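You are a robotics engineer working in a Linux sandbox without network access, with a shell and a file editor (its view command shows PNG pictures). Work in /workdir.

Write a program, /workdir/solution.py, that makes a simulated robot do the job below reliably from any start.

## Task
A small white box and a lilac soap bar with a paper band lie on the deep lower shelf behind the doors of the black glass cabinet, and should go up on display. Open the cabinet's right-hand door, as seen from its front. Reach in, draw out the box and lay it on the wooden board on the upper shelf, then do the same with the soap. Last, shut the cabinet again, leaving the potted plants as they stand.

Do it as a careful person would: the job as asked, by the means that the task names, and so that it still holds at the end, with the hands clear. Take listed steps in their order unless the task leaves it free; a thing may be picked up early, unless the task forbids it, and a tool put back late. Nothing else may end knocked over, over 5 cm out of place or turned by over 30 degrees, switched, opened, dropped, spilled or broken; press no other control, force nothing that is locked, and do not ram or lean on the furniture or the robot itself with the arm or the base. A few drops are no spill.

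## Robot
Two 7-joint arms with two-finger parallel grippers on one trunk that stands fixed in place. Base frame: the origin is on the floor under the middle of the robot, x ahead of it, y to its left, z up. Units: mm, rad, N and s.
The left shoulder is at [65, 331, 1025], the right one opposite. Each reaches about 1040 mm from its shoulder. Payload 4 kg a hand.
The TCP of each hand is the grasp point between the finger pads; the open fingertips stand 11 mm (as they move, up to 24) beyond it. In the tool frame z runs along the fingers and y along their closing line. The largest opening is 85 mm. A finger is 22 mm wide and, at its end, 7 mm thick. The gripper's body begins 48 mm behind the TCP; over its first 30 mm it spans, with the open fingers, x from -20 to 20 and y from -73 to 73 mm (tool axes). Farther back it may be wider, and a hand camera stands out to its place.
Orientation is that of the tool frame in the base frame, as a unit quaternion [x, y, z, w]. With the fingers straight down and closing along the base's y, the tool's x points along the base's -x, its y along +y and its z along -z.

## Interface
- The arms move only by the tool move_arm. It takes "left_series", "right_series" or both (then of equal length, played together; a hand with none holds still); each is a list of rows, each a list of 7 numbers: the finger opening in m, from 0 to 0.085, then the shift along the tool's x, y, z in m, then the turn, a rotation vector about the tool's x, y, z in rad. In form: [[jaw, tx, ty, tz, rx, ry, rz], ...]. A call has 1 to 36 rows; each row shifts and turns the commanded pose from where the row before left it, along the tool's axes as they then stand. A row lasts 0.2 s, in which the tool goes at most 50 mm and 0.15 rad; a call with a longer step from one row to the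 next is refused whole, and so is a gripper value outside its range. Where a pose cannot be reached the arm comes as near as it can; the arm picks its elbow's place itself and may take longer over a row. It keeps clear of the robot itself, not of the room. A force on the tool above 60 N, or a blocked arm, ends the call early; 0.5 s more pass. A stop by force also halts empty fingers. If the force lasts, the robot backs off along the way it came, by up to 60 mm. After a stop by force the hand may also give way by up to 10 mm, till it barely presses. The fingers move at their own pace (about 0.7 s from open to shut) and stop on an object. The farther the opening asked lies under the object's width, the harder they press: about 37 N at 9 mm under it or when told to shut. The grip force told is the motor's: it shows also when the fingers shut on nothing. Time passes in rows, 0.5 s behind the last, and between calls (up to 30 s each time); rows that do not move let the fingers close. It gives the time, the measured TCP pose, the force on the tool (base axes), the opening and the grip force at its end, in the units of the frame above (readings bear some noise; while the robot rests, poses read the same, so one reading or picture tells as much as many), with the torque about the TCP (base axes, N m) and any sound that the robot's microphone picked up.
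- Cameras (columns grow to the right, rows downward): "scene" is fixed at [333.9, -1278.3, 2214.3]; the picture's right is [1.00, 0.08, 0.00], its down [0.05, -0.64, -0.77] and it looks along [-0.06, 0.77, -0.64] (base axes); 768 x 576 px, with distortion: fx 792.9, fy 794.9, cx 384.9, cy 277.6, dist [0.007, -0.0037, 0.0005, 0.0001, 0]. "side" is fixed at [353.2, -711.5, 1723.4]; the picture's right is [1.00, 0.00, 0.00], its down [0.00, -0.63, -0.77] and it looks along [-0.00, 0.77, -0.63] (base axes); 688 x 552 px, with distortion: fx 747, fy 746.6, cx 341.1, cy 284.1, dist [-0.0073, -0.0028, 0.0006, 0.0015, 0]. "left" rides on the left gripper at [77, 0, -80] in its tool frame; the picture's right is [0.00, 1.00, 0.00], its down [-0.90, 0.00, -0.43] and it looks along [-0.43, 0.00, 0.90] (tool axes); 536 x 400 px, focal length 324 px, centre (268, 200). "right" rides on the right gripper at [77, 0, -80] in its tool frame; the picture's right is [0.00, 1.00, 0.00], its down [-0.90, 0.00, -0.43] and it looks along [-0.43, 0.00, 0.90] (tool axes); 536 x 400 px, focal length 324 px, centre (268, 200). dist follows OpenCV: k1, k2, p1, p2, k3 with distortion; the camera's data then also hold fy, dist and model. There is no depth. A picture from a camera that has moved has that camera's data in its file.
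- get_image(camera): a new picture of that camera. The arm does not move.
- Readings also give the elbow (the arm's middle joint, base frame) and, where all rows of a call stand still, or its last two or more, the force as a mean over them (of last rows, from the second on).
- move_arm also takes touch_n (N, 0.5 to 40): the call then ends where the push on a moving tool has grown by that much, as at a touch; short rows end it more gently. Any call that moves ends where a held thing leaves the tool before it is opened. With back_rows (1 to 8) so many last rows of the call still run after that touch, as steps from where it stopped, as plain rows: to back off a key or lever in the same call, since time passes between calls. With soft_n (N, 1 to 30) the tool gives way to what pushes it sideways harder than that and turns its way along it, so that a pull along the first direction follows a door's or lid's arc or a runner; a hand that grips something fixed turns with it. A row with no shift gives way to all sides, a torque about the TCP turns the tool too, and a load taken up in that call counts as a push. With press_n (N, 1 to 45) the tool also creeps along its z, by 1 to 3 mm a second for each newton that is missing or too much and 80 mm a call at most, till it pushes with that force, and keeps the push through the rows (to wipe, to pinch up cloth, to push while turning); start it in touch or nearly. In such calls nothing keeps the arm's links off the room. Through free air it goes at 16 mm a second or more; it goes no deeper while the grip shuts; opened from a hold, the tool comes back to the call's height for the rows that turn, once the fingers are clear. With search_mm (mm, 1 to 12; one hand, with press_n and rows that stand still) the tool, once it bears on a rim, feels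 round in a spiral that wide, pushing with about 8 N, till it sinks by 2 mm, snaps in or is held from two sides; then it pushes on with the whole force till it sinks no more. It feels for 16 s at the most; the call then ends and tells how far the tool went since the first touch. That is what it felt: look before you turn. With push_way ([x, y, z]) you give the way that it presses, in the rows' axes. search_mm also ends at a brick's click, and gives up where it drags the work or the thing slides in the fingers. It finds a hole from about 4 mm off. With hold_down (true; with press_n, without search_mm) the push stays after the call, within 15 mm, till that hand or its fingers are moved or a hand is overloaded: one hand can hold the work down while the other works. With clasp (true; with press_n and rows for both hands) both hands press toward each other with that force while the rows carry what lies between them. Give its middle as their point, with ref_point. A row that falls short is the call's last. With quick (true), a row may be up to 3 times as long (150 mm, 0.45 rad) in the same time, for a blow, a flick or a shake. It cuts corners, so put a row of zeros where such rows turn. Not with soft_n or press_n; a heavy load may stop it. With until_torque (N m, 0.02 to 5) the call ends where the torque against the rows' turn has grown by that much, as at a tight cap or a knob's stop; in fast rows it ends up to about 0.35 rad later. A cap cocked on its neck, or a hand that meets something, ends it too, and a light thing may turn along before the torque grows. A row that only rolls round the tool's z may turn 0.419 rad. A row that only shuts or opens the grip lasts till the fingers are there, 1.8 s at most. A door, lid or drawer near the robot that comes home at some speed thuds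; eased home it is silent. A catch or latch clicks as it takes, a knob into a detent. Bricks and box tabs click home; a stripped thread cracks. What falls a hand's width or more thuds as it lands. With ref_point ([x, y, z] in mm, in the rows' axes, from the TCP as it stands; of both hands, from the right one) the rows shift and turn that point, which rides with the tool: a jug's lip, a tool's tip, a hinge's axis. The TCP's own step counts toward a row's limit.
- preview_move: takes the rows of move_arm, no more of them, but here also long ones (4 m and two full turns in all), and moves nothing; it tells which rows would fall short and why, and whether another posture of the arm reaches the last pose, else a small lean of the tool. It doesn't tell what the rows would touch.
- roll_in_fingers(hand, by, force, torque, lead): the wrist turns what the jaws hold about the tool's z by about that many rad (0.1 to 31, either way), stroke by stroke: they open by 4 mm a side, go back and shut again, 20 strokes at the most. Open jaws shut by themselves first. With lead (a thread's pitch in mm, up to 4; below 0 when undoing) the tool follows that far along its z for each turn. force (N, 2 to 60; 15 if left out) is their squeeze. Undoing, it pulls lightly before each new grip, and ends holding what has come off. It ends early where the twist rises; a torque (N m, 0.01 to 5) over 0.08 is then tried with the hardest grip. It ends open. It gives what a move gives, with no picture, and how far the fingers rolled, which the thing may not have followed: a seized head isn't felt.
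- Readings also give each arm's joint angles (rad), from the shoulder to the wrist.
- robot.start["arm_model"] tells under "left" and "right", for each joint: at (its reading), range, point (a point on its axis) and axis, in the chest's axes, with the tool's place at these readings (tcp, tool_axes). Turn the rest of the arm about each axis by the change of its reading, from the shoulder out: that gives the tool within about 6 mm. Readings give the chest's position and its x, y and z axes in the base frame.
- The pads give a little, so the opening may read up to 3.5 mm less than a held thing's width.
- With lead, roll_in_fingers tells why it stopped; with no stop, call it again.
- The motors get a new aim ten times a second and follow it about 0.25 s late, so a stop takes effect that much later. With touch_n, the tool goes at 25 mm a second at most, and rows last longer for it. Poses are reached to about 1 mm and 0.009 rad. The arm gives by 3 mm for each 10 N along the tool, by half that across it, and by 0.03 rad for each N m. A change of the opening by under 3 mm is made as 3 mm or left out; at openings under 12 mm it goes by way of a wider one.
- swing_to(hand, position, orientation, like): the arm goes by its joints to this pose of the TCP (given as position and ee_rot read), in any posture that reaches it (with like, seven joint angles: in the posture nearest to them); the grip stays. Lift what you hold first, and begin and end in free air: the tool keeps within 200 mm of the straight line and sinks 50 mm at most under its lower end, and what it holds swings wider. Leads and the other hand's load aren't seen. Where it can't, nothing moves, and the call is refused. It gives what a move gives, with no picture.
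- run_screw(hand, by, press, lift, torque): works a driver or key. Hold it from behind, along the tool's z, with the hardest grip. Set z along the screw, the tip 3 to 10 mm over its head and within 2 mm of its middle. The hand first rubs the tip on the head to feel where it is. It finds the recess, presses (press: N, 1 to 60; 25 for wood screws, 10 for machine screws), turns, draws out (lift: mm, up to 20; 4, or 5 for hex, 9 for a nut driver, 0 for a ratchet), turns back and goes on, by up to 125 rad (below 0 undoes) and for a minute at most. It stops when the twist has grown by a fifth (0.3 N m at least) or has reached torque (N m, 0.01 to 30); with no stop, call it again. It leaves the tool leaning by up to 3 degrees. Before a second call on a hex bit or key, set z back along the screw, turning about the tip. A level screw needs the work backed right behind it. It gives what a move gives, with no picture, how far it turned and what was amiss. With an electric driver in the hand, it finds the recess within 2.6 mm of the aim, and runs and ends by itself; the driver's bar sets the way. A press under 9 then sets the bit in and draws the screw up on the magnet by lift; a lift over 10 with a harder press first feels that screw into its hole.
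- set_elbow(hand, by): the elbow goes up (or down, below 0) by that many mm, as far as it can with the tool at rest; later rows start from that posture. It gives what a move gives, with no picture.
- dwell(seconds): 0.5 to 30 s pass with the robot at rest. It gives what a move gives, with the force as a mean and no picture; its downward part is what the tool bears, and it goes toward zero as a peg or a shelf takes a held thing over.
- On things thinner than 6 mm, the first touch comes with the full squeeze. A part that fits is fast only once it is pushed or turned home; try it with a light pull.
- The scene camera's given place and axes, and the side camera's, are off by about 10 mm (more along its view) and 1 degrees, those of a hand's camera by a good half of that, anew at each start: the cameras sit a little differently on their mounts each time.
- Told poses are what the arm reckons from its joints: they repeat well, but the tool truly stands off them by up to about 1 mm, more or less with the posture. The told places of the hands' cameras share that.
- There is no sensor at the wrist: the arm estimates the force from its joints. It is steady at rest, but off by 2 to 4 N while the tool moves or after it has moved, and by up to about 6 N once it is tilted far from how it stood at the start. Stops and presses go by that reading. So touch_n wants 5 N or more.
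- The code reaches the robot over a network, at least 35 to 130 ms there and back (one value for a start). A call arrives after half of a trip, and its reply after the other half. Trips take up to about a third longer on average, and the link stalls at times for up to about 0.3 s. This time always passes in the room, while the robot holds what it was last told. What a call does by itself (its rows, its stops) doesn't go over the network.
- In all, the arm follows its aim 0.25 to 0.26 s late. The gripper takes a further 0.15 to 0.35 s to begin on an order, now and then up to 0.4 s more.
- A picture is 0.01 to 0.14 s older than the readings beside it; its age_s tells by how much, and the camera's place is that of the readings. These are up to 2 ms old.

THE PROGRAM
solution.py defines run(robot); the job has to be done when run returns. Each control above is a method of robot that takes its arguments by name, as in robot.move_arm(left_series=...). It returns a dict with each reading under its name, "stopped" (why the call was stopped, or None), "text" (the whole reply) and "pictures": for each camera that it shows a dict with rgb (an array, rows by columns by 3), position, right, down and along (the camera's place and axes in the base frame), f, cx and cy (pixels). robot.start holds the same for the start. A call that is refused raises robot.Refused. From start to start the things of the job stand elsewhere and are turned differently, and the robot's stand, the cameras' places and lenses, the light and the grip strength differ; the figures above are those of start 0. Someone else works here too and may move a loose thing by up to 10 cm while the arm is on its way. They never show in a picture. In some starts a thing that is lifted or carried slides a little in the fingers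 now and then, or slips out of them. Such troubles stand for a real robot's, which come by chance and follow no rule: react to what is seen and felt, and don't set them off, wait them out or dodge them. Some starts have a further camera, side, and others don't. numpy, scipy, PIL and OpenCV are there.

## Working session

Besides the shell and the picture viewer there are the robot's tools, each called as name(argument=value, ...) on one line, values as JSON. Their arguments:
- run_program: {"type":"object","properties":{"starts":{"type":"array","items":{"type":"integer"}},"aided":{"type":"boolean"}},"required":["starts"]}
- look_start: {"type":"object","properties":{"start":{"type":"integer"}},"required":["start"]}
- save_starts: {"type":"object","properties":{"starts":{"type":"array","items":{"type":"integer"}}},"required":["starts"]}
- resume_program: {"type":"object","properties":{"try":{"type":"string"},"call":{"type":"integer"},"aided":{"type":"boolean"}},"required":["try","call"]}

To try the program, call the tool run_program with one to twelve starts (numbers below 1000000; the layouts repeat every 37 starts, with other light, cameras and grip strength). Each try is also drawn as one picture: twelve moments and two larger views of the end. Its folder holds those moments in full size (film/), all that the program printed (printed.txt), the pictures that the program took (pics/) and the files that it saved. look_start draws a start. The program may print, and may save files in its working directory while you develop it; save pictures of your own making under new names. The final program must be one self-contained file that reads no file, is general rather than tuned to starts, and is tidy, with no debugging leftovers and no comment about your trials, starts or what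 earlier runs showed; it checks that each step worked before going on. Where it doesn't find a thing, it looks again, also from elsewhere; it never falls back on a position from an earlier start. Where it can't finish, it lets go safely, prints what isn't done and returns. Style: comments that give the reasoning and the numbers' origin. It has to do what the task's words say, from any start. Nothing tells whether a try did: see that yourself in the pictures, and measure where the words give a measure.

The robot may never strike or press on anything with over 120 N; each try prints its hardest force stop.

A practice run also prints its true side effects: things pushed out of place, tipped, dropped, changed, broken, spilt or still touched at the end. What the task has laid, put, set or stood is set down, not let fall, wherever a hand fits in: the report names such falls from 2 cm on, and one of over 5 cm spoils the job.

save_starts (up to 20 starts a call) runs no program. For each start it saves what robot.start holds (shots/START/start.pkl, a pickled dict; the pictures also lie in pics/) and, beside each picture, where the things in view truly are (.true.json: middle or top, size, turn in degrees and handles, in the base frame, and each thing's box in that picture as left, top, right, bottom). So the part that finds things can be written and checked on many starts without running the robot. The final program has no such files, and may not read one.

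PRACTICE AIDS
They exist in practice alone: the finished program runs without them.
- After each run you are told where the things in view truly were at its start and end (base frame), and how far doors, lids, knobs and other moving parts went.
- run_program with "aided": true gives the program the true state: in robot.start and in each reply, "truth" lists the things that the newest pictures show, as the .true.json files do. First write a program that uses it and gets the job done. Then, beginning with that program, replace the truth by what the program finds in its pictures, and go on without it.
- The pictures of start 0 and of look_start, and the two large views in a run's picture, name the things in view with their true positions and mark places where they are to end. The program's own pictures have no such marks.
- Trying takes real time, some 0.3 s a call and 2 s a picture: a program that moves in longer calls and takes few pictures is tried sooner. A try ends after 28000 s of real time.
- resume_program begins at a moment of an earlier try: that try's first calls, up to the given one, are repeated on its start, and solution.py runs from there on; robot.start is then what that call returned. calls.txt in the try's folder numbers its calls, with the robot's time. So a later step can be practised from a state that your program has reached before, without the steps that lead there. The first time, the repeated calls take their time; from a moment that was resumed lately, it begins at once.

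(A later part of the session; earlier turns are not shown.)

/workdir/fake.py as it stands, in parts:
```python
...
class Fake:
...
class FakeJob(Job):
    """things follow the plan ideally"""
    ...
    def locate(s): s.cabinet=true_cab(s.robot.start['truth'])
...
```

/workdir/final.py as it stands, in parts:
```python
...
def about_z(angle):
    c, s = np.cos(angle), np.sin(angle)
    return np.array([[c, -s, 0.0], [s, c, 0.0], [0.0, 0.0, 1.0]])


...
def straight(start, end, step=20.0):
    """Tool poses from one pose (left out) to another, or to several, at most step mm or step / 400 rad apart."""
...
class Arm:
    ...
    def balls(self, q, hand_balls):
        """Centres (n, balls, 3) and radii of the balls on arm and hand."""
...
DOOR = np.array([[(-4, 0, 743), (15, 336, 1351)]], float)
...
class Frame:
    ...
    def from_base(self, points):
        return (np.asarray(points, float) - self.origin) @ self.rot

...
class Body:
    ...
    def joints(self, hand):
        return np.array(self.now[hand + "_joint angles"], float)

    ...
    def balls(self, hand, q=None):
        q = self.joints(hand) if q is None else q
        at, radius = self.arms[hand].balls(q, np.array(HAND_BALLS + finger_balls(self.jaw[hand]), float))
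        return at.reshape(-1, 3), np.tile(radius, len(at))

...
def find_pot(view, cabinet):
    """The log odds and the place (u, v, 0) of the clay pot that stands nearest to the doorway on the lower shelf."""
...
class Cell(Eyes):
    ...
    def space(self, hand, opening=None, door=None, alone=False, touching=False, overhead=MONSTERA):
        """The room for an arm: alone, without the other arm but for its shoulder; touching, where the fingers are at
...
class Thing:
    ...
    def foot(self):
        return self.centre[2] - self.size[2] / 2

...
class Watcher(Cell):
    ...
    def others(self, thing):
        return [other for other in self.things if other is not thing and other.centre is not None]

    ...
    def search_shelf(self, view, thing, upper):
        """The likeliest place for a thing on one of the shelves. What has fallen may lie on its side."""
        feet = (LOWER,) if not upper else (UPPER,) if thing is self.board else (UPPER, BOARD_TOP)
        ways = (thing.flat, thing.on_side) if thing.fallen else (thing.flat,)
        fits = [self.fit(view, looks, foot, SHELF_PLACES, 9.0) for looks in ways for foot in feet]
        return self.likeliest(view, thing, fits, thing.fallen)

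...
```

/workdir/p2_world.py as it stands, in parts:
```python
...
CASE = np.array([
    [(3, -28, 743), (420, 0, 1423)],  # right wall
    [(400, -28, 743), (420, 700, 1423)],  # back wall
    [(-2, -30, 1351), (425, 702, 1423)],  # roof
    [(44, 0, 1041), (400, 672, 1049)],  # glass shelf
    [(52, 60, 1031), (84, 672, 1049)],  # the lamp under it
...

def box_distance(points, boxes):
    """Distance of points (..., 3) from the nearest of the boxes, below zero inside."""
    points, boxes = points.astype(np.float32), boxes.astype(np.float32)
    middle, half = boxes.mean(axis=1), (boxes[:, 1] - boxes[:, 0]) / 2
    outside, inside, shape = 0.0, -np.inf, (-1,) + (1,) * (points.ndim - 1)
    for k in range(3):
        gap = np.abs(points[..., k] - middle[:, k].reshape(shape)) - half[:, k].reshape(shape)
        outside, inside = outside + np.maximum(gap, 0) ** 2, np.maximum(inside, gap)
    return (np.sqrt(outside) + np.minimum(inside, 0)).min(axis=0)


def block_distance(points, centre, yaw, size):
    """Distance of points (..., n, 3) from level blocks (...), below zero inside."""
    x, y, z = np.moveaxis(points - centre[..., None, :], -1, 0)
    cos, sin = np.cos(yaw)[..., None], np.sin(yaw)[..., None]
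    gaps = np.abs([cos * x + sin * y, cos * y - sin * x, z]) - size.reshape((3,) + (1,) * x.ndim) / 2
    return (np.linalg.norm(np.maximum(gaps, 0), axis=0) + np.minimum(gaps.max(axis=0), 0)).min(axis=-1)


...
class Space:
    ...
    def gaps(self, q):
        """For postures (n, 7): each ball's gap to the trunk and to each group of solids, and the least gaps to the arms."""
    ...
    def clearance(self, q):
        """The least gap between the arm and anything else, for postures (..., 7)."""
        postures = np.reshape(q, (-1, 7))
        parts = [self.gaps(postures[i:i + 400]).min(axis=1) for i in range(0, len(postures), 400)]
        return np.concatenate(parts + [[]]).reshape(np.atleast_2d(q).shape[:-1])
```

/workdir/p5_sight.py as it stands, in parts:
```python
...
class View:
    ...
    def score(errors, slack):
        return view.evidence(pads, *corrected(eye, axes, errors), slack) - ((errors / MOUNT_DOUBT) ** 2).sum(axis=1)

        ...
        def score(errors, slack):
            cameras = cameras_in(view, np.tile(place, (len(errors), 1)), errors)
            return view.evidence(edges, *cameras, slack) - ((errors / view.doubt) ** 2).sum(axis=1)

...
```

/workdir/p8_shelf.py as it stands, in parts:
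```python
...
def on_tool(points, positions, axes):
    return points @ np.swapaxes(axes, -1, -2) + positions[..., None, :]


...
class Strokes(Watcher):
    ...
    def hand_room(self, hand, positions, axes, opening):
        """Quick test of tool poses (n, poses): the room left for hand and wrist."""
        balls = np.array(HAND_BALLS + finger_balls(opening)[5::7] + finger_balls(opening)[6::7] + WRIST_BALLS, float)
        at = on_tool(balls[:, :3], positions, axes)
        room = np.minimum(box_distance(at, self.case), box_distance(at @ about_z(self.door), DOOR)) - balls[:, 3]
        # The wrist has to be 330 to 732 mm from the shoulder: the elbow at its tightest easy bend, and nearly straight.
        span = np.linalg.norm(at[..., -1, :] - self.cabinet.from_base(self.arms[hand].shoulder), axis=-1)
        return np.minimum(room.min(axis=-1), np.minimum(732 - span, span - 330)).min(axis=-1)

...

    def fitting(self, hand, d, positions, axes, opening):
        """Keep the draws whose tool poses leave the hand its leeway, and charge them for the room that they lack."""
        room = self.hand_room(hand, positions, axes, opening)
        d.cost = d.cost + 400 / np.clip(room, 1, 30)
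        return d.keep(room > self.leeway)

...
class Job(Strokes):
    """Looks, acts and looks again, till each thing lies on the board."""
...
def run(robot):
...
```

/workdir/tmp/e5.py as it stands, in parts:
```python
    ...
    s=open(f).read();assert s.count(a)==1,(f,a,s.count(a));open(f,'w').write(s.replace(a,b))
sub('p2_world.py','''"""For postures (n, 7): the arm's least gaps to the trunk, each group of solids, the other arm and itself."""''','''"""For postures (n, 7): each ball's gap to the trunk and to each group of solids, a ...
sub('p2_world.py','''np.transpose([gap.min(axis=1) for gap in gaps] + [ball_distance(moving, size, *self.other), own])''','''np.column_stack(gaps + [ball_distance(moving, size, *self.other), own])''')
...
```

```bash
cd /workdir && sed -n 60,414p p5_sight.py
```

```text
    values = cv2.remap(image, flat, None, cv2.INTER_LINEAR, borderMode=cv2.BORDER_REPLICATE)
    return values.reshape(pixels.shape[:-1] + image.shape[2:])


def grid(*steps):
    return np.stack(np.meshgrid(*steps), axis=-1).reshape(-1, len(steps))


def ramp(values, zero, one):
    return np.clip((values - zero) / (one - zero), 0, 1)


WHITE, LILAC, TAN, WOOD, CLAY, NO_CLAY = range(6)


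class View:
    """A picture, prepared for finding edges, with its camera."""

    def __init__(self, picture):
        self.eye = np.array(picture["position"], float)
        self.axes = Rotation.from_matrix(np.array([picture[k] for k in ("right", "down", "along")], float).T).as_matrix()
        self.focal = np.array([picture["f"], picture.get("fy", picture["f"])])
        self.centre = np.array([picture["cx"], picture["cy"]]) - 0.5
        rgb = np.ascontiguousarray(picture["rgb"], np.uint8)
        self.rgb = rgb  #DEV
        if "dist" in picture:
            matrix = np.vstack([np.c_[np.diag(self.focal), self.centre], [0, 0, 1]])
            rgb = cv2.undistort(rgb, matrix, np.array(picture["dist"], float))
        self.size, self.hidden = np.array(rgb.shape[1::-1]), np.zeros(rgb.shape[:2], np.uint8)

        # In logarithms, contrasts and hues don't depend on how bright the light is; the 16 tames the grain in the dark.
        tone = np.log(cv2.GaussianBlur(rgb.astype(np.float32), (0, 0), 0.8) + 16)
        self.slopes = [cv2.Sobel(tone, cv2.CV_32F, 1 - k, k, scale=1 / 8) for k in (0, 1)]
        strongest = np.argmax(np.hypot(*self.slopes), axis=2)[..., None]
        dx, dy = (np.take_along_axis(slope, strongest, axis=2)[..., 0] for slope in self.slopes)
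        # Most of a picture is plain, so the median slope is its grain; an edge has to have twice that.
        self.faint = max(0.014, 2.0 * float(np.median(np.hypot(dx, dy))))
        slopes = [(1000 * slope).astype(np.int16) for slope in (dx, dy)]
        blank = cv2.Canny(*slopes, 1000 * self.faint, 1800 * self.faint, L2gradient=True) == 0
        # For each of 12 directions: the distance to the nearest such edge, and how well a sample fits by mere chance.
        way = np.arctan2(dy, dx)
        masks = [blank | (np.abs(wrap(way - k * np.pi / 12, np.pi)) > 0.24) for k in range(12)]
        self.distances = np.array([cv2.distanceTransform(mask.astype(np.uint8), cv2.DIST_L2, 3) for mask in masks])
        some = np.minimum(self.distances[:, ::9, ::9], 99).reshape(12, 1, -1)
        self.chance = 0.05 + np.maximum(0, 1 - (some / np.arange(0.5, 60, dtype=np.float32)[:, None]) ** 2).mean(axis=2)

        # How much each pixel looks like each paint. The ramps run from grey to the things' own hues, wide enough for a
        # camera's colour cast. A channel above 5.52 (234 of 255) is nearly burnt out, and its hue says little.
        red, green, blue = np.moveaxis(tone, 2, 0)
        warm, purple, glare = red - blue, red + blue - 2 * green, 0.7 * ramp(np.maximum(red, blue), 5.52, 5.58)
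        white, tan = ramp(green, 4.5, 4.9) * ramp(warm, 0.3, 0.15) * ramp(purple, 0.16, 0.09), ramp(warm, 0.1, 0.25)
        lilac, clay = ramp(purple, 0.04, 0.11) * ramp(warm, 0.3, 0.15), ramp(red - green, 0.25, 0.42)
        self.paint = np.array([white, np.maximum(lilac, glare), np.maximum(tan, glare), np.maximum(tan, 0.3 * white),
                               clay, 1 - clay])

    def camera(self, origins, yaws, errors=None):
        """The camera, with its errors, as it stands in level frames (n)."""
        eye, axes = (self.eye, self.axes) if errors is None else corrected(self.eye, self.axes, errors)
        back = turn(np.multiply.outer(yaws, [0, 0, -1]))
        return np.einsum("...ij,...j->...i", back, eye - origins), back @ axes

    def painted(self, spots, paints, eye, axes):
        """For cameras (n) in a thing's frame: the log odds that spots on it have their paints."""
        _, (column, row), shows = self.pixels((spots - eye[..., None, :]) @ axes)
        # A matching spot speaks for the place by 1.65 to 1, another against it by 0.15 to 1.
        return (np.log(0.15 + 1.5 * self.paint[paints, row, column]) * shows).sum(axis=-1) - 30 * ~shows.any(axis=-1)

    def pixels(self, rays):
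        """Where rays in the camera's axes meet the picture, and whether they do so in the open."""
        focal, centre, size = (values.astype(rays.dtype) for values in (self.focal, self.centre, self.size))
        pixels = rays[..., :2] / np.maximum(rays[..., 2:], 1.0) * focal + centre
        inside = np.clip(pixels, 2, size - 3)
        column, row = np.moveaxis((inside + 0.5).astype(np.int32), -1, 0)
        return pixels, (column, row), (inside == pixels).all(axis=-1) & (rays[..., 2] > 20) & (self.hidden[row, column] == 0)

    def hide(self, clouds):
        """Leave out what lies behind convex bodies, each given by points in the base frame."""
        for rays in (np.asarray(clouds) - self.eye) @ self.axes:
            if rays[:, 2].max() > 20:
                rays[:, 2] = np.maximum(rays[:, 2], 10)
                cv2.fillConvexPoly(self.hidden, cv2.convexHull(np.rint(self.pixels(rays)[0]).astype(np.int32)), 1)

    def trace(self, edges, eye, axes):
        """Where the samples fall in the picture: pixels, cells, normals, depths, and which of them show."""
        rays, normals, shows = edges.seen_from(eye.astype(np.float32))
        rays, normals = rays @ axes.astype(np.float32), normals @ axes[..., :2].astype(np.float32)
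        pixels, cells, clear = self.pixels(rays)
        return pixels, cells, normals, rays[..., 2], shows & clear

    def evidence(self, edges, eye, axes, slack):
        """For cameras (n) in a thing's frame: the log odds that its edges are there, slack mm allowed, rather than clutter."""
        _, (column, row), normals, depth, shows = self.trace(edges, eye, axes)
        way = np.rint(np.arctan2(normals[..., 1], normals[..., 0]) * (12 / np.pi)).astype(np.int32) % 12
        width = 1.3 + slack * float(self.focal[0]) / np.maximum(depth, 20)
        fit = np.maximum(0, 1 - (self.distances[way, row, column] / width) ** 2)
        # A third of a true outline may be missing for want of contrast.
        return (np.log(0.35 + 0.65 * fit / self.chance[way, np.minimum(width, 59).astype(np.int32)]) * shows).sum(axis=-1)

    def offsets(self, pixels, normals, shade, reach):
        """How far along its normal each sample's edge lies in the picture, and the trust in that."""
        steps = np.arange(-int(reach) - 2, int(reach) + 3)
        dx, dy = (sample(slope, pixels[:, None] + steps[:, None] * normals[:, None]) for slope in self.slopes)
        x, y = normals[:, 0, None, None], normals[:, 1, None, None]
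        rise, slant = dx * x + dy * y, np.linalg.norm(dy * x - dx * y, axis=2)
        strength = np.linalg.norm(rise, axis=2) / 3 ** 0.5
        before, peak, after = strength[:, :-2], strength[:, 1:-1], strength[:, 2:]
        offset = steps[1:-1] + 0.5 * (after - before) / np.maximum(2 * peak - before - after, 1e-6)
        sound = (strength > slant) & (strength > 0.7 * self.faint) & (shade[:, None] * rise.sum(axis=2) <= 0)
        trust = ((peak >= before) & (peak > after) & sound[:, 1:-1]) * peak / (peak + 2 * self.faint)
        trust = trust * np.maximum(0, 1 - (offset / (reach + 0.5)) ** 2) ** 2
        best = np.arange(len(trust)), trust.argmax(axis=1)
        return np.where(trust[best] > 0, offset[best], 0), trust[best]


def climb(score, guesses, spread, slack, rng, rounds=5, kept=60, brood=12):
    """Keeps the best guesses and scatters new ones round them, ever closer. Gives the last ones, the best first."""
    for k in range(rounds + 1):
        scores = np.concatenate([score(guesses[i:i + 500], slack * 0.65 ** k) for i in range(0, len(guesses), 500)])
        best = guesses[np.argsort(-scores)[:kept]]
        scatter = rng.normal(size=(len(best) * brood, best.shape[1])) * spread * 0.65 ** k
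        guesses = np.concatenate([best, best.repeat(brood, axis=0) + scatter])
    return best


def settle(sights, guess, prior, doubt, reaches=(6, 4, 3, 2, 2, 1.5)):
    """Least squares of edges against pictures. sights(values) lists (view, edges, eye, axes) for values (n, count).

    Gives the values, their standard errors, and for each sight the samples that were found and that should show."""
    values, nudges = np.array(guess, float), np.vstack([np.zeros(len(guess)), np.diag(doubt) * 0.02])
    for reach in reaches:
        information, pull, tally = np.eye(len(values)), (prior - values) / doubt, []
        for view, edges, eye, axes in sights(values + nudges):
            pixels, _, normals, _, shows = view.trace(edges, eye, axes)
            shows = shows[0]
            if not shows.any():
                tally.append((0, 0))
                continue
            pixels, normals = pixels[:, shows], unit(normals[0, shows])
            offset, trust = view.offsets(pixels[0], normals, edges.shade[shows], reach)
            slope = ((pixels[1:] - pixels[0]) * normals).sum(axis=2) / 0.02
            information += (slope * trust) @ slope.T
            pull += slope @ (trust * offset)
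            tally.append(((trust > 0.1).sum(), shows.sum()))
        values = values + np.linalg.solve(information, pull) * doubt
    return values, np.sqrt(np.diag(np.linalg.inv(information))) * doubt, np.array(tally)


def corrected(eye, axes, errors):
    """A camera after shifts (mm) and turns (rad) along its own axes, errors (n, 6)."""
    return eye + errors[..., :3] @ axes.T, axes @ turn(errors[..., 3:])


def pad_edges(opening):
    """The edges of both finger pads as the hand's own camera sees them, in the tool frame. A pad is 37.5 mm long."""
    half, tip, parts = opening / 2, tip_reach(opening), []
    x, y, z = np.eye(3)
    for side in (-1, 1):
        face, inner, outer = side * (half + np.array([-0.4, 0.9, 6.1]))
        parts += [edge((11, inner, tip - 37.3), (11, inner, tip - 3.5), (-side * y, x), 3, shade=1, inner=True),
                  edge((11, outer, tip - 37.3), (11, outer, tip - 3.5), (side * y, x), 3, inner=True),
                  edge((11, inner, tip - 3.5), (11, outer, tip - 3.5), (z, x), 1, inner=True),
                  edge((11, inner, tip - 37.3), (11, outer, tip - 37.3), (-z, x), 1, inner=True),
                  edge((-7, face, tip - 0.2), (7, face, tip - 0.2), (z, -side * y), 3, inner=True),
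                  edge((-10.8, face, tip - 29), (-10.8, face, tip - 5), (-x, -side * y), 3, inner=True)]
    return Edges(*parts)


def finger_hulls(opening):
    """Convex bodies that cover the fingers and their links, to blank them out of the hand's own picture."""
    half, tip = opening / 2, tip_reach(opening)
    sections = [[(11.8, half - 1.2, half + 7, tip + 0.8), (11.8, half - 1.2, half + 7, tip - 39)],
                [(8, half, half + 12, tip - 6), (9, half, half + 17, tip - 40)],
                [(14.5, half + 1, half + 19, tip - 38), (20, 4, 32, -70)],
                [(14.5, half + 10, half + 24, tip - 44), (14.5, 30, 75, -60)]]
    return np.array([[(a * x, side * y, z) for x, *ys, z in pair for y in ys for a in (-1, 1)]
                     for pair in sections for side in (-1, 1)])


# How far a camera may be off its given place, along and about its own axes: about 10 mm and 1 degree for a fixed one,
# and a good half of that on a hand. Once a hand's camera is fitted to its pads, the arm's own error is left.
FIXED_DOUBT = np.array([7, 7, 14, 0.01, 0.01, 0.01])
MOUNT_DOUBT = np.array([3.5, 3.5, 7.0, 0.006, 0.006, 0.006])
HAND_DOUBT = np.array([1, 1, 1, 0.004, 0.004, 0.004])


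def fit_mount(view, pads, eye, axes, rng):
    """Where a hand's camera truly sits, from the pads in its picture: the share of their edges found, its eye and its axes."""
    def score(errors, slack):
        return view.evidence(pads, *corrected(eye, axes, errors), slack) - ((errors / MOUNT_DOUBT) ** 2).sum(axis=1)

    guesses = rng.normal(size=(2500, 6)) * MOUNT_DOUBT * [1.6, 1.6, 1.6, 0.5, 0.5, 0.5]
    guess = climb(score, guesses, MOUNT_DOUBT * [0.4, 0.4, 0.5, 0.3, 0.3, 0.3], 2.0, rng, 4, 40)[0]
    errors, _, ((found, shown),) = settle(lambda errors: [(view, pads) + corrected(eye, axes, errors)],
                                          guess, np.zeros(6), MOUNT_DOUBT)
    return (found / max(shown, 1),) + corrected(eye, axes, errors)


# What shows of the cabinet, measured on pictures of it: low corner, high corner, rounding, shade, and the ways that the
# edges run. A door leaf is a black frame with two upright bars and the handle; the carcass takes in the mirrored left
# door, the posts, the roof, the lower shelf, the tray, the sign and the pale walls.
LEAF = [((1, 3, 750), (10, 17, 1344), 0, -1, [2]), ((1, 318, 750), (10, 333, 1344), 0, -1, [2]),
        ((1, 17, 749), (10, 318, 751), 0, -1, [1]), ((1, 17, 1328), (10, 318, 1344), 0, -1, [1]),
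        ((-0.4, 157, 751), (5.8, 163.2, 1225), 3, -1, [2]), ((-0.4, 172.8, 751), (5.8, 179, 1225), 3, -1, [2]),
        ((-33.7, 320.2, 1012), (-26.3, 327.6, 1104), 3.6, 0, [2]),
        ((-24, 320.2, 999.5), (0, 327.6, 1007), 3.6, 0, [0]), ((-24, 320.2, 1109), (0, 327.6, 1116.5), 3.6, 0, [0])]
POSTS = [((9, -22.3, 335), (30.4, -1.5, 1354), 0, -1, [2]), ((407, -22.3, 335), (428.4, -1.5, 1354), 0, -1, [2])]
CARCASS = POSTS + [((a, 672 - e, c), (d, 672 - b, f), *rest) for (a, b, c), (d, e, f), *rest in POSTS + LEAF] + [
    ((-4, -29.5, 1354), (433, 701.5, 1419), 0, -1, [0, 1]), ((20, -12.5, 712), (428, 684.5, 743), 0, 0, [0, 1]),
    ((21, -9.5, 302), (412, 681.5, 340), 0, -1, [0, 1]), ((5, 419, 419), (7, 653, 708), 0, 1, [1, 2]),
    ((410, -1.5, 743), (420, 678, 1354), 0, 1, [1]), ((30, 678, 743), (410, 688, 1354), 0, 1, [0])]
OPAQUE = np.array([piece[:2] for piece in CARCASS + LEAF if not piece[2]], float)


def edges_of(pieces, gap):
    """The handle, which alone stands 20 mm out, matters most and gets three times the samples."""
    return Edges(*[part for low, high, *rest in pieces for part in block(low, high, gap / 3 if low[0] < -20 else gap, *rest)])


def cameras_in(view, places, errors=None):
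    """A view's camera, with its errors, in the frames of cabinets whose handles stand at places (n, [x, y, yaw])."""
    eye, axes = view.camera(places * [1, 1, 0], places[:, 2], errors)
    return eye + HANDLE * [1, 1, 0], axes


def find_cabinet(views, rng, place=None):
    """Fits the shut cabinet to views, near a place or anywhere before the robot.

    Gives the place, and for each view the edge samples that were found and that should show."""
    if place is None:
        # Every place from which a hand can reach the handle, with the front turned up to 70 degrees either way.
        coarse = edges_of(CARCASS + LEAF, 90)

        def rough_odds(places, slack):
            return sum(view.evidence(coarse, *cameras_in(view, places), slack + view.doubt[2]) for view in views)

        places = grid(np.arange(250, 851, 30), np.arange(-500, 701, 30), np.arange(-1.2, 1.21, 0.08))
        place = climb(rough_odds, places, [15, 15, 0.04], 24, rng, 3)[0]
    fine = edges_of(CARCASS + LEAF, 25)
    shown = [fine.in_the_open(cameras_in(view, place[None])[0][0], OPAQUE) for view in views]

    def odds(places, slack):
        return sum(view.evidence(edges, *cameras_in(view, places), slack + view.doubt[2]) / view.doubt[0]
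                   for view, edges in zip(views, shown))

    def camera_errors(view, edges):
        def score(errors, slack):
            cameras = cameras_in(view, np.tile(place, (len(errors), 1)), errors)
            return view.evidence(edges, *cameras, slack) - ((errors / view.doubt) ** 2).sum(axis=1)

        return climb(score, rng.normal(size=(600, 6)) * view.doubt * 1.3, view.doubt * 0.4, view.doubt[2], rng, 5, 20, 8)[0]

    def sights(values):
        return [(view, shown[k]) + cameras_in(view, values[:, :3], values[:, 3 + 6 * k:9 + 6 * k])
                for k, view in enumerate(views)]

    # First the place, then each camera's own errors, then all of them together.
    place = climb(odds, place + rng.normal(size=(400, 3)) * [10, 10, 0.02], [5, 5, 0.01], 8, rng, 4, 20, 8)[0]
    errors = np.ravel([camera_errors(view, edges) for view, edges in zip(views, shown)])
    doubt = np.r_[40, 40, 0.1, np.ravel([view.doubt for view in views])]
    values, _, tally = settle(sights, np.r_[place, errors], np.r_[place, 0 * errors], doubt, (4, 3, 2, 2))
    return values[:3], tally


def find_pot(view, cabinet):
    """The log odds and the place (u, v, 0) of the clay pot that stands nearest to the doorway on the lower shelf."""
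    # The pot is a cone, 43 mm wide at its foot and 50 mm high: clay has to show on its near wall, and not round it.
    ways, heights = np.linspace(-1.3, 1.3, 9), np.linspace(4, 46, 8)
    wall = [level(way) * (21.5 + 0.15 * z) + [0, 0, z] for way in ways for z in heights]
    around = [level(1.2 * way) * radius + [0, 0, z] for way in ways for radius, z in ((26, 0), (20, 50))]
    around += [(0, side * (27 + 0.17 * z), z) for side in (-1, 1) for z in heights]
    places = grid(np.arange(50, 370, 3), np.arange(270, 400, 3), 0)
    feet = cabinet.to_base(places + [0, 0, LOWER])
    facing = np.arctan2(view.eye[1] - feet[:, 1], view.eye[0] - feet[:, 0])
    paints = np.repeat([CLAY, NO_CLAY], [len(wall), len(around)])
    odds = view.painted(np.array(wall + around), paints, *view.camera(feet, facing))
    return odds.max(), places[odds > odds.max() - 2].mean(axis=0)


# doubt is the place's standard error; shown, the share of the outline in view; found, the share of that with an edge.
Sighting = namedtuple("Sighting", "looks place odds doubt shown found")


class Looks:
    """A block's outline and the paint on its top, about its middle. A tan paper band may reach so far to either side."""

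    def __init__(self, size, rounding, paint, band=0.0):
        half, gap, (x, _, z) = size / 2, size[0] / 14, np.eye(3)
        parts = block(-half, half, gap, rounding)
        for side in (-1, 1) if band else ():
            ends = [(side * band, way * (half[1] - rounding), half[2]) for way in (-1, 1)]
            parts.append(edge(*ends, (side * x, z), gap, inner=True))
        self.size, self.edges = size, Edges(*parts)
        self.spots = np.array([(a, b, 1) for a in (-0.8, -0.65, -0.25, 0, 0.25, 0.65, 0.8) for b in (-0.7, 0, 0.7)]) * half
        self.paints = np.where(np.abs(self.spots[:, 0]) < band, TAN, paint)

    def odds(self, view, eye, axes, slack):
        return view.evidence(self.edges, eye, axes, slack) + view.painted(self.spots, self.paints, eye, axes)

    def find(self, view, camera, places, slack, rng):
        """The sighting at the best of places (u, v, yaw) or (u, v, yaw, lift, roll, pitch).

        camera(places) is the camera as the block would see it. Paint is quick to test, so it sifts the places first."""
        units = np.array([1, 1, 0.02, 1, 0.04, 0.03])[:places.shape[1]]
        places = places[np.argsort(-view.painted(self.spots, self.paints, *camera(places)))[:4000]]
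        place = climb(lambda places, slack: self.odds(view, *camera(places), slack),
                      places, 0.7 * slack * units, slack, rng, 6, 50, 10)[0]
        # From close by, 2 mm make more than 2 pixels.
        reaches = np.maximum([5, 3, 2, 2], min(700 / np.linalg.norm(camera(place)[0]), 4))
        place, doubt, ((found, shown),) = settle(lambda places: [(view, self.edges) + camera(places)],
                                                 place, place, 6 * units, reaches)
        odds = self.odds(view, *camera(place), 0.6)
        return Sighting(self, place, odds, doubt[:2].max(), self.shown(view, *camera(place)), found / max(shown, 1))

    def print_side(self, view, eye, axes):
        """For a block on its side: whether its print looks along (1) or against (-1) its y; 0 where neither face shows."""
        side = np.sign(eye[1])
        spots = grid(np.linspace(-0.36, 0.36, 15), side, np.linspace(-0.5, 0.5, 15)) * self.size / 2
        _, (column, row), shows = view.pixels((spots - eye) @ axes)
        if shows.mean() < 0.6 or abs(eye[1]) - self.size[1] / 2 < 0.2 * np.linalg.norm(eye):
            return 0.0
        # Letters fill about a sixth of the face's middle with edges; the underside is plain.
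        contrast = np.percentile(np.hypot(*view.slopes)[row, column, 0][shows], 85)
        print("     contrast %.3f faint %.3f" % (contrast, view.faint))  #DEV
        return side if contrast > 1.2 * view.faint else -side

    def shown(self, view, eye, axes):
        return view.trace(self.edges, eye, axes)[-1].sum() / self.edges.seen_from(eye)[2].sum()


BALL = unit(np.array([p for p in np.ndindex(3, 3, 3) if p != (1, 1, 1)]) - 1) * 1.05


class Eyes(Body):
    """Takes pictures. A hand's camera is fitted to its own finger pads till four fifths of their edges are found."""

    def __init__(self, robot):
        super().__init__(robot)
        self.mounts = {hand: (-1.0,) for hand in self.arms}

    def view(self, camera, picture=None):
        """A camera's picture with the robot itself blanked out."""
        view = View(picture or self.robot.get_image(camera=camera)["pictures"][camera])
        view.doubt = HAND_DOUBT if camera in self.arms else FIXED_DOUBT
        if camera in self.arms:
            (at, axes), opening = self.pose(camera), min(self.width(camera), 85.0)
            if self.mounts[camera][0] < 0.8 and not self.held:
                mount = fit_mount(view, pad_edges(opening), (view.eye - at) @ axes, axes.T @ view.axes, self.rng)
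                print("mount", camera, mount[:2])  #DEV
                self.mounts[camera] = max(self.mounts[camera], mount, key=lambda mount: mount[0])
            view.eye, view.axes = at + axes @ self.mounts[camera][1], axes @ self.mounts[camera][2]
            view.hide(finger_hulls(opening) @ axes.T + at)
        for hand in set(self.arms) - {camera}:
            at, radius = self.balls(hand)
            view.hide(at[:, None] + BALL * (radius[:, None, None] + 8))
        return view
```

```bash
cd /workdir && export OMP_NUM_THREADS=1 && cat > t_mem.py <<'E'
"""Peak memory of the program's steps (tracemalloc, MB), with the stand-in robot and the real cabinet finder."""
import sys,resource,tracemalloc,io,contextlib,collections,functools
def rss(): return resource.getrusage(resource.RUSAGE_SELF).ru_maxrss/1024
import numpy as np,cv2
from scipy.spatial.transform import Rotation
print('libs',rss())
import fake,p8_shelf,p5_sight,p6_door
from p8_shelf import *
peaks=collections.defaultdict(float);stack=[]
def wrap_(o,n):
    f=getattr(o,n)
    @functools.wraps(f)
    def g(*a,**k):
        cur,pk=tracemalloc.get_traced_memory()
        if stack: stack[-1]=max(stack[-1],pk)
        tracemalloc.reset_peak();stack.append(0)
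        try: return f(*a,**k)
        finally:
            pk=max(stack.pop(),tracemalloc.get_traced_memory()[1]);peaks[n]=max(peaks[n],(pk-cur)/1e6);peaks['total']=max(peaks['total'],pk/1e6)
            if stack: stack[-1]=max(stack[-1],pk)
    setattr(o,n,g)
for n in 'place_cabinet make_way door_ways search reach grasps presses drags topples spots best_spots carries hand_room free_room better_hand go_near duck able'.split():
    c=[c for c in Job.__mro__ if n in vars(c)][0];wrap_(c,n)
wrap_(View,'__init__');wrap_(Eyes,'view');wrap_(Watcher,'search_shelf');wrap_(Cell,'sight_door')
tracemalloc.start()
for k in map(int,sys.argv[1:]):
    r=fake.Fake(k)
    with contextlib.redirect_stdout(io.StringIO()):
        j=Job(r);j.locate();print('views',tracemalloc.get_traced_memory()[0]/1e6,file=sys.stderr)
        j.search_shelf(j.first_views[-1],j.box,False);p5_sight.find_pot(j.first_views[-1],j.cabinet)
        print('after locate',rss(),file=sys.stderr)
        fake.run(r,fake.FakeJob)
print({k:round(v) for k,v in sorted(peaks.items(),key=lambda x:-x[1])},'rss',rss())
E
python3 t_mem.py 5 10
```

```text
libs 77.171875
{'total': 847, 'make_way': 717, 'carries': 589, 'hand_room': 567, 'free_room': 390, 'drags': 359, 'grasps': 118, 'view': 87, '__init__': 87, 'go_near': 72, 'reach': 72, 'search': 69, 'best_spots': 63, 'spots': 63, 'place_cabinet': 40, 'search_shelf': 34, 'presses': 33, 'able': 30, 'door_ways': 11, 'duck': 2, 'better_hand': 2} rss 950.0views 125.422644
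after locate 256.76953125
views 129.889806
after locate 793.04296875
```

```bash
cd /workdir && export OMP_NUM_THREADS=1 && python3 - <<'E'
s=open('p2_world.py').read()
old=s[s.index('def box_distance'):s.index('def block_distance')]
new='''def in_parts(function, rows, most):
    """A function's values for all rows, so many at a time: that keeps the tables on the way small."""
    return np.concatenate([function(rows[i:i + most]) for i in range(0, max(len(rows), 1), most)])


def box_distance(points, boxes):
    """Distance of points (..., 3) from the nearest of the boxes, below zero inside."""
    boxes = boxes.astype(np.float32)
    middle, half = boxes.mean(axis=1), (boxes[:, 1] - boxes[:, 0]) / 2

    def nearest(points):
        points, outside, inside = points.astype(np.float32), 0.0, -np.inf
        for k in range(3):
            gap = np.abs(points[:, k] - middle[:, k, None]) - half[:, k, None]
            outside, inside = outside + np.maximum(gap, 0) ** 2, np.maximum(inside, gap)
        return (np.sqrt(outside) + np.minimum(inside, 0)).min(axis=0)

    return in_parts(nearest, points.reshape(-1, 3), 8000).reshape(points.shape[:-1])


'''
s=s.replace(old,new)
old=s[s.index('        postures = np.reshape(q, (-1, 7))'):]
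new='''        most = 20000 // max(len(self.other[1]), 50) + 1
        least = in_parts(lambda q: self.gaps(q).min(axis=1), np.reshape(q, (-1, 7)), most)
        return least.reshape(np.atleast_2d(q).shape[:-1])
'''
s=s.replace(old,new)
open('p2_world.py','w').write(s)
s=open('p5_sight.py').read()
old='''        scores = np.concatenate([score(guesses[i:i + 500], slack * 0.65 ** k) for i in range(0, len(guesses), 500)])
'''
new='''        scores = in_parts(lambda some: score(some, slack * 0.65 ** k), guesses, 500)
'''
assert old in s
s=s.replace(old,new)
open('p5_sight.py','w').write(s)
E
python3 - <<'E'
import fake
from p8_shelf import *
r=fake.Fake(5);j=fake.FakeJob(r);j.locate()
sp=j.space('left');print(sp.clearance(np.zeros((0,7))),sp.clearance(np.zeros((0,5,7))).shape,sp.clearance(j.joints('left')),box_distance(np.zeros(3),CASE),box_distance(np.zeros((0,4,3)),CASE).shape)
E
python3 t_mem.py 5 10; sed -n 244,286p p8_shelf.py
```

```text
[] (0, 5) [74.591] 743.00604 (0, 4)
libs 77.50390625
{'total': 340, 'carries': 208, 'drags': 175, 'free_room': 161, 'hand_room': 115, 'view': 87, '__init__': 87, 'go_near': 72, 'reach': 72, 'search': 69, 'grasps': 44, 'best_spots': 44, 'spots': 44, 'place_cabinet': 40, 'search_shelf': 34, 'make_way': 32, 'able': 27, 'presses': 8, 'door_ways': 7, 'duck': 2, 'better_hand': 2} rss 446.12890625
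        return self.fitting(load.hand, d, d.at, d.axes, load.opening)

    def best_spots(self, load, base):
        """The box's spots are weighed by what they leave for the soap, too."""
        d = self.spots(load, base)
        if base is self.board and load.thing is self.box and not self.on_show(self.soap):
            later = self.spots(Load(self.soap, load.hand, False, -12.0), base).best(150)
            lane = np.stack([later.centre, later.centre - 50 * level(later.heading)], axis=1)
            # The soap and the open fingers beside it need 58 mm to either side of their lane.
            spare = block_distance(lane, d.centre[:, None], d.yaw[:, None], load.thing.size)
            d.cost = d.cost + (later.cost + 4 * np.maximum(58 - spare, 0)).min(axis=1, initial=999)
        return d.best(40)

    def carries(self, load, start, heading):
        """Strokes that carry a load from near a start on the lower shelf round the glass shelf's edge, and lay it on the
        board.

        Outside the cabinet a load that slips is lost to the floor, so the way out is kept short: 18 mm from the edge."""
        d = self.best_spots(load, self.board).repeated(160)
        count = len(d.cost)
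        sides = np.c_[self.rng.uniform(70, 260, (count, 2)), d.at[:, 0, 1]]
        headings = np.c_[self.rng.uniform(-1.1, 0.8, (count, 2)), d.heading]
        ahead = load.front * np.cos(headings[:, 1]) + load.width / 2 * np.abs(np.sin(headings[:, 1]))
        out = self.rng.uniform(self.front_edge() - 8, 44, count) - ahead - 18
        # Eight knots, with their corners cut; side and heading pass from the start's over the edge's to the spot's. At
        # 1133 mm the load clears a thing that is already on the board by 18 mm.
        blend = np.array([(1, 0, 0), (0.5, 0.5, 0), (0, 1, 0), (0, 1, 0), (0, 1, 0), (0, 1, 0), (0, 0.5, 0.5), (0, 0, 1)]).T
        depths = np.broadcast_arrays(min(start[0], 110), 25, np.minimum(out + 55, 20), out, out, out, 60, d.at[:, 0, 0])
        heights = np.broadcast_arrays(835, 900, 975, 1010, 1075, 1133, 1133, d.at[:, 0, 2])
        knots = np.stack([np.transpose(depths), sides @ blend, np.transpose(heights), headings @ blend], axis=2)
        knots = knots.repeat(2, axis=1)
        knots = (knots[:, :-2] + knots[:, 1:-1]) / 2
        at, axes = knots[..., :3], aimed(knots[..., 3], PITCH)
        ring = load.in_tool(outline(np.zeros(3), np.zeros(()), load.thing.size))
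        room = self.free_room(load.thing, LOWER, on_tool(ring, at, axes)).min(axis=1)
        d.at, d.axes = np.concatenate([at, d.at], axis=1), np.concatenate([axes, d.axes], axis=1)
        d.cost = d.cost + 12 * np.abs(np.diff(headings, prepend=heading)).sum(axis=1)
        d.cost += 0.04 * np.abs(np.diff(sides, prepend=start[1])).sum(axis=1) + 400 / np.clip(room, 1, 26)
        d = d.keep(room > 15)
        return self.fitting(load.hand, d, d.at[:, :-4], d.axes[:, :-4], load.width).best(250)

    def better_hand(self):
        """The hand that reaches more poses deep on both shelves. In doubt the left one, as the right can then keep theviews 125.41283
after locate 260.5
views 129.874795
after locate 431.59375
```

```bash
cd /workdir && export OMP_NUM_THREADS=1 && python3 - <<'E'
s=open('p8_shelf.py').read()
old=s[s.index('        at = on_tool(balls[:, :3], positions, axes)'):s.index('    def fitting(')]
new='''
        def least(some):
            at = on_tool(balls[:, :3], positions[some], axes[some])
            room = np.minimum(box_distance(at, self.case), box_distance(at @ about_z(self.door), DOOR)) - balls[:, 3]
            # The wrist has to be 330 to 732 mm from the shoulder: the elbow at its tightest easy bend, and nearly straight.
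            span = np.linalg.norm(at[..., -1, :] - self.cabinet.from_base(self.arms[hand].shoulder), axis=-1)
            return np.minimum(room.min(axis=-1), np.minimum(732 - span, span - 330)).min(axis=-1)

        return in_parts(least, np.arange(len(positions)), 500)

    def free_room(self, thing, foot, points, taller=0.0):
        """Room between points (..., n, 3) and the walls, the plants and the other things that stand above a foot."""
        def least(points):
            rooms = [other.distance(points, taller) for other in self.others(thing) if other.top > foot + 5]
            return np.min(rooms + [box_distance(points, self.case[self.case[:, 1, 2] > foot + 5]).min(axis=-1)], axis=0)

        return in_parts(least, points.reshape((-1,) + points.shape[-2:]), 2000).reshape(points.shape[:-2])

'''
s=s.replace(old,new)
open('p8_shelf.py','w').write(s)
s=open('p5_sight.py').read()
old=s[s.index('        self.distances = np.array('):s.index('        # How much each pixel looks like')]
new='''        distances = (cv2.distanceTransform(mask.astype(np.uint8), cv2.DIST_L2, 3) for mask in masks)
        self.distances = np.array([np.minimum(distance, 999).astype(np.float16) for distance in distances])
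        widths = np.arange(0.5, 60, dtype=np.float32)[:, None]
        self.chance = 0.05 + np.array([np.maximum(0, 1 - (distance[::9, ::9].ravel() / widths) ** 2).mean(axis=1)
                                       for distance in self.distances])

'''
s=s.replace(old,new)
open('p5_sight.py','w').write(s)
E
python3 t_mem.py 5 10; cat t_cab.py | head -30; cat t_loc.py
```

```text
libs 77.5625
{'total': 183, 'carries': 81, 'drags': 75, 'view': 75, '__init__': 75, 'go_near': 72, 'reach': 72, 'search': 69, 'grasps': 44, 'place_cabinet': 40, 'search_shelf': 34, 'best_spots': 33, 'spots': 33, 'make_way': 32, 'able': 27, 'free_room': 23, 'hand_room': 9, 'door_ways': 7, 'presses': 3, 'duck': 2, 'better_hand': 2} rss 316.71875
import sys,viz,data,time,pickle
from t_pad import *
def arm_clouds(st,q,skip=None):
    out=[]
    for h in ('left','right'):
        a=Arm(st,h);at,r=a.balls(q[h],np.array(HAND_BALLS+finger_balls(85.),float));at=at[0]
        if h!=skip: out.append(at[:,None]+BALL*(r[:,None,None]+8))
    return np.concatenate(out)
def startviews(k):
    st=viz.load(k);q={h:np.array(st[h+'_joint angles']) for h in ('left','right')};V={};rng=np.random.default_rng(0)
    for c in ('scene','side'):
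        v=V[c]=View(st['pictures'][c]);v.hide(arm_clouds(st,q))
    for h in ('left','right'):
        v,ed,eye,axes=startpad(st,h);e,_,t=mount_error([(v,ed,eye,axes)],rng);v.eye,v.axes=corrected(v.eye,v.axes,e);v.pad=t[0,0]/t[0,1]
        R=Rotation.from_quat(st[h+'_ee_rot']).as_matrix();v.hide(finger_hulls(85.)@R.T+st[h+'_position']);v.hide(arm_clouds(st,q,h));V[h]=v
    return V,viz.cabpose(viz.truth(k))
if __name__=='__main__':
    np.set_printoptions(suppress=True,linewidth=200)
    use=sys.argv[1].split(',')
    for k in list(map(int,sys.argv[2:])) or range(37):
        V,T=startviews(k);rng=np.random.default_rng(0);t=time.time()
        for c,v in V.items(): v.doubt=np.array([7,7,14,.01,.01,.01]) if c[0]=='s' else np.array([1,1,1,.004,.004,.004])
        p,sd,tally=find_cabinet([V[c] for c in use],rng);H=Frame(*T).to_base(HANDLE)
        print(k,np.r_[p[:2]-H[:2],np.degrees(p[2]-T[2])].round(1),np.r_[sd[:2],np.degrees(sd[2])].round(1),' '.join(f'{a}/{b}={a/max(b,1):.2f}' for a,b in tally),round(time.time()-t,1),flush=True)
import sys,fake,viz,io,contextlib,time
from p8_shelf import *
from dev import true_cab
for k in map(int,sys.argv[1:]):
    r=fake.Fake(k);j=Job(r);t=time.time()
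    with contextlib.redirect_stdout(io.StringIO()):
        j.first_views=[j.view(c,p) for c,p in r.start['pictures'].items()];found,shown=j.place_cabinet([],True).T
    near=np.array([v.doubt is HAND_DOUBT for v in j.first_views]);T=true_cab(r.start['truth'])
    e=T.from_base(j.cabinet.to_base(HANDLE))-HANDLE
    print(k,k%37,'%.1f %.1f %.2f'%(e[0],e[1],np.degrees(j.cabinet.yaw-T.yaw)),found[near].sum(),'%.2f'%(found[near].sum()/max(shown[near].sum(),1)),'%.2f %.2f'%tuple(m[0] for m in j.mounts.values()),flush=True)views 95.389709
after locate 231.609375
views 99.855736
after locate 303.62890625
```

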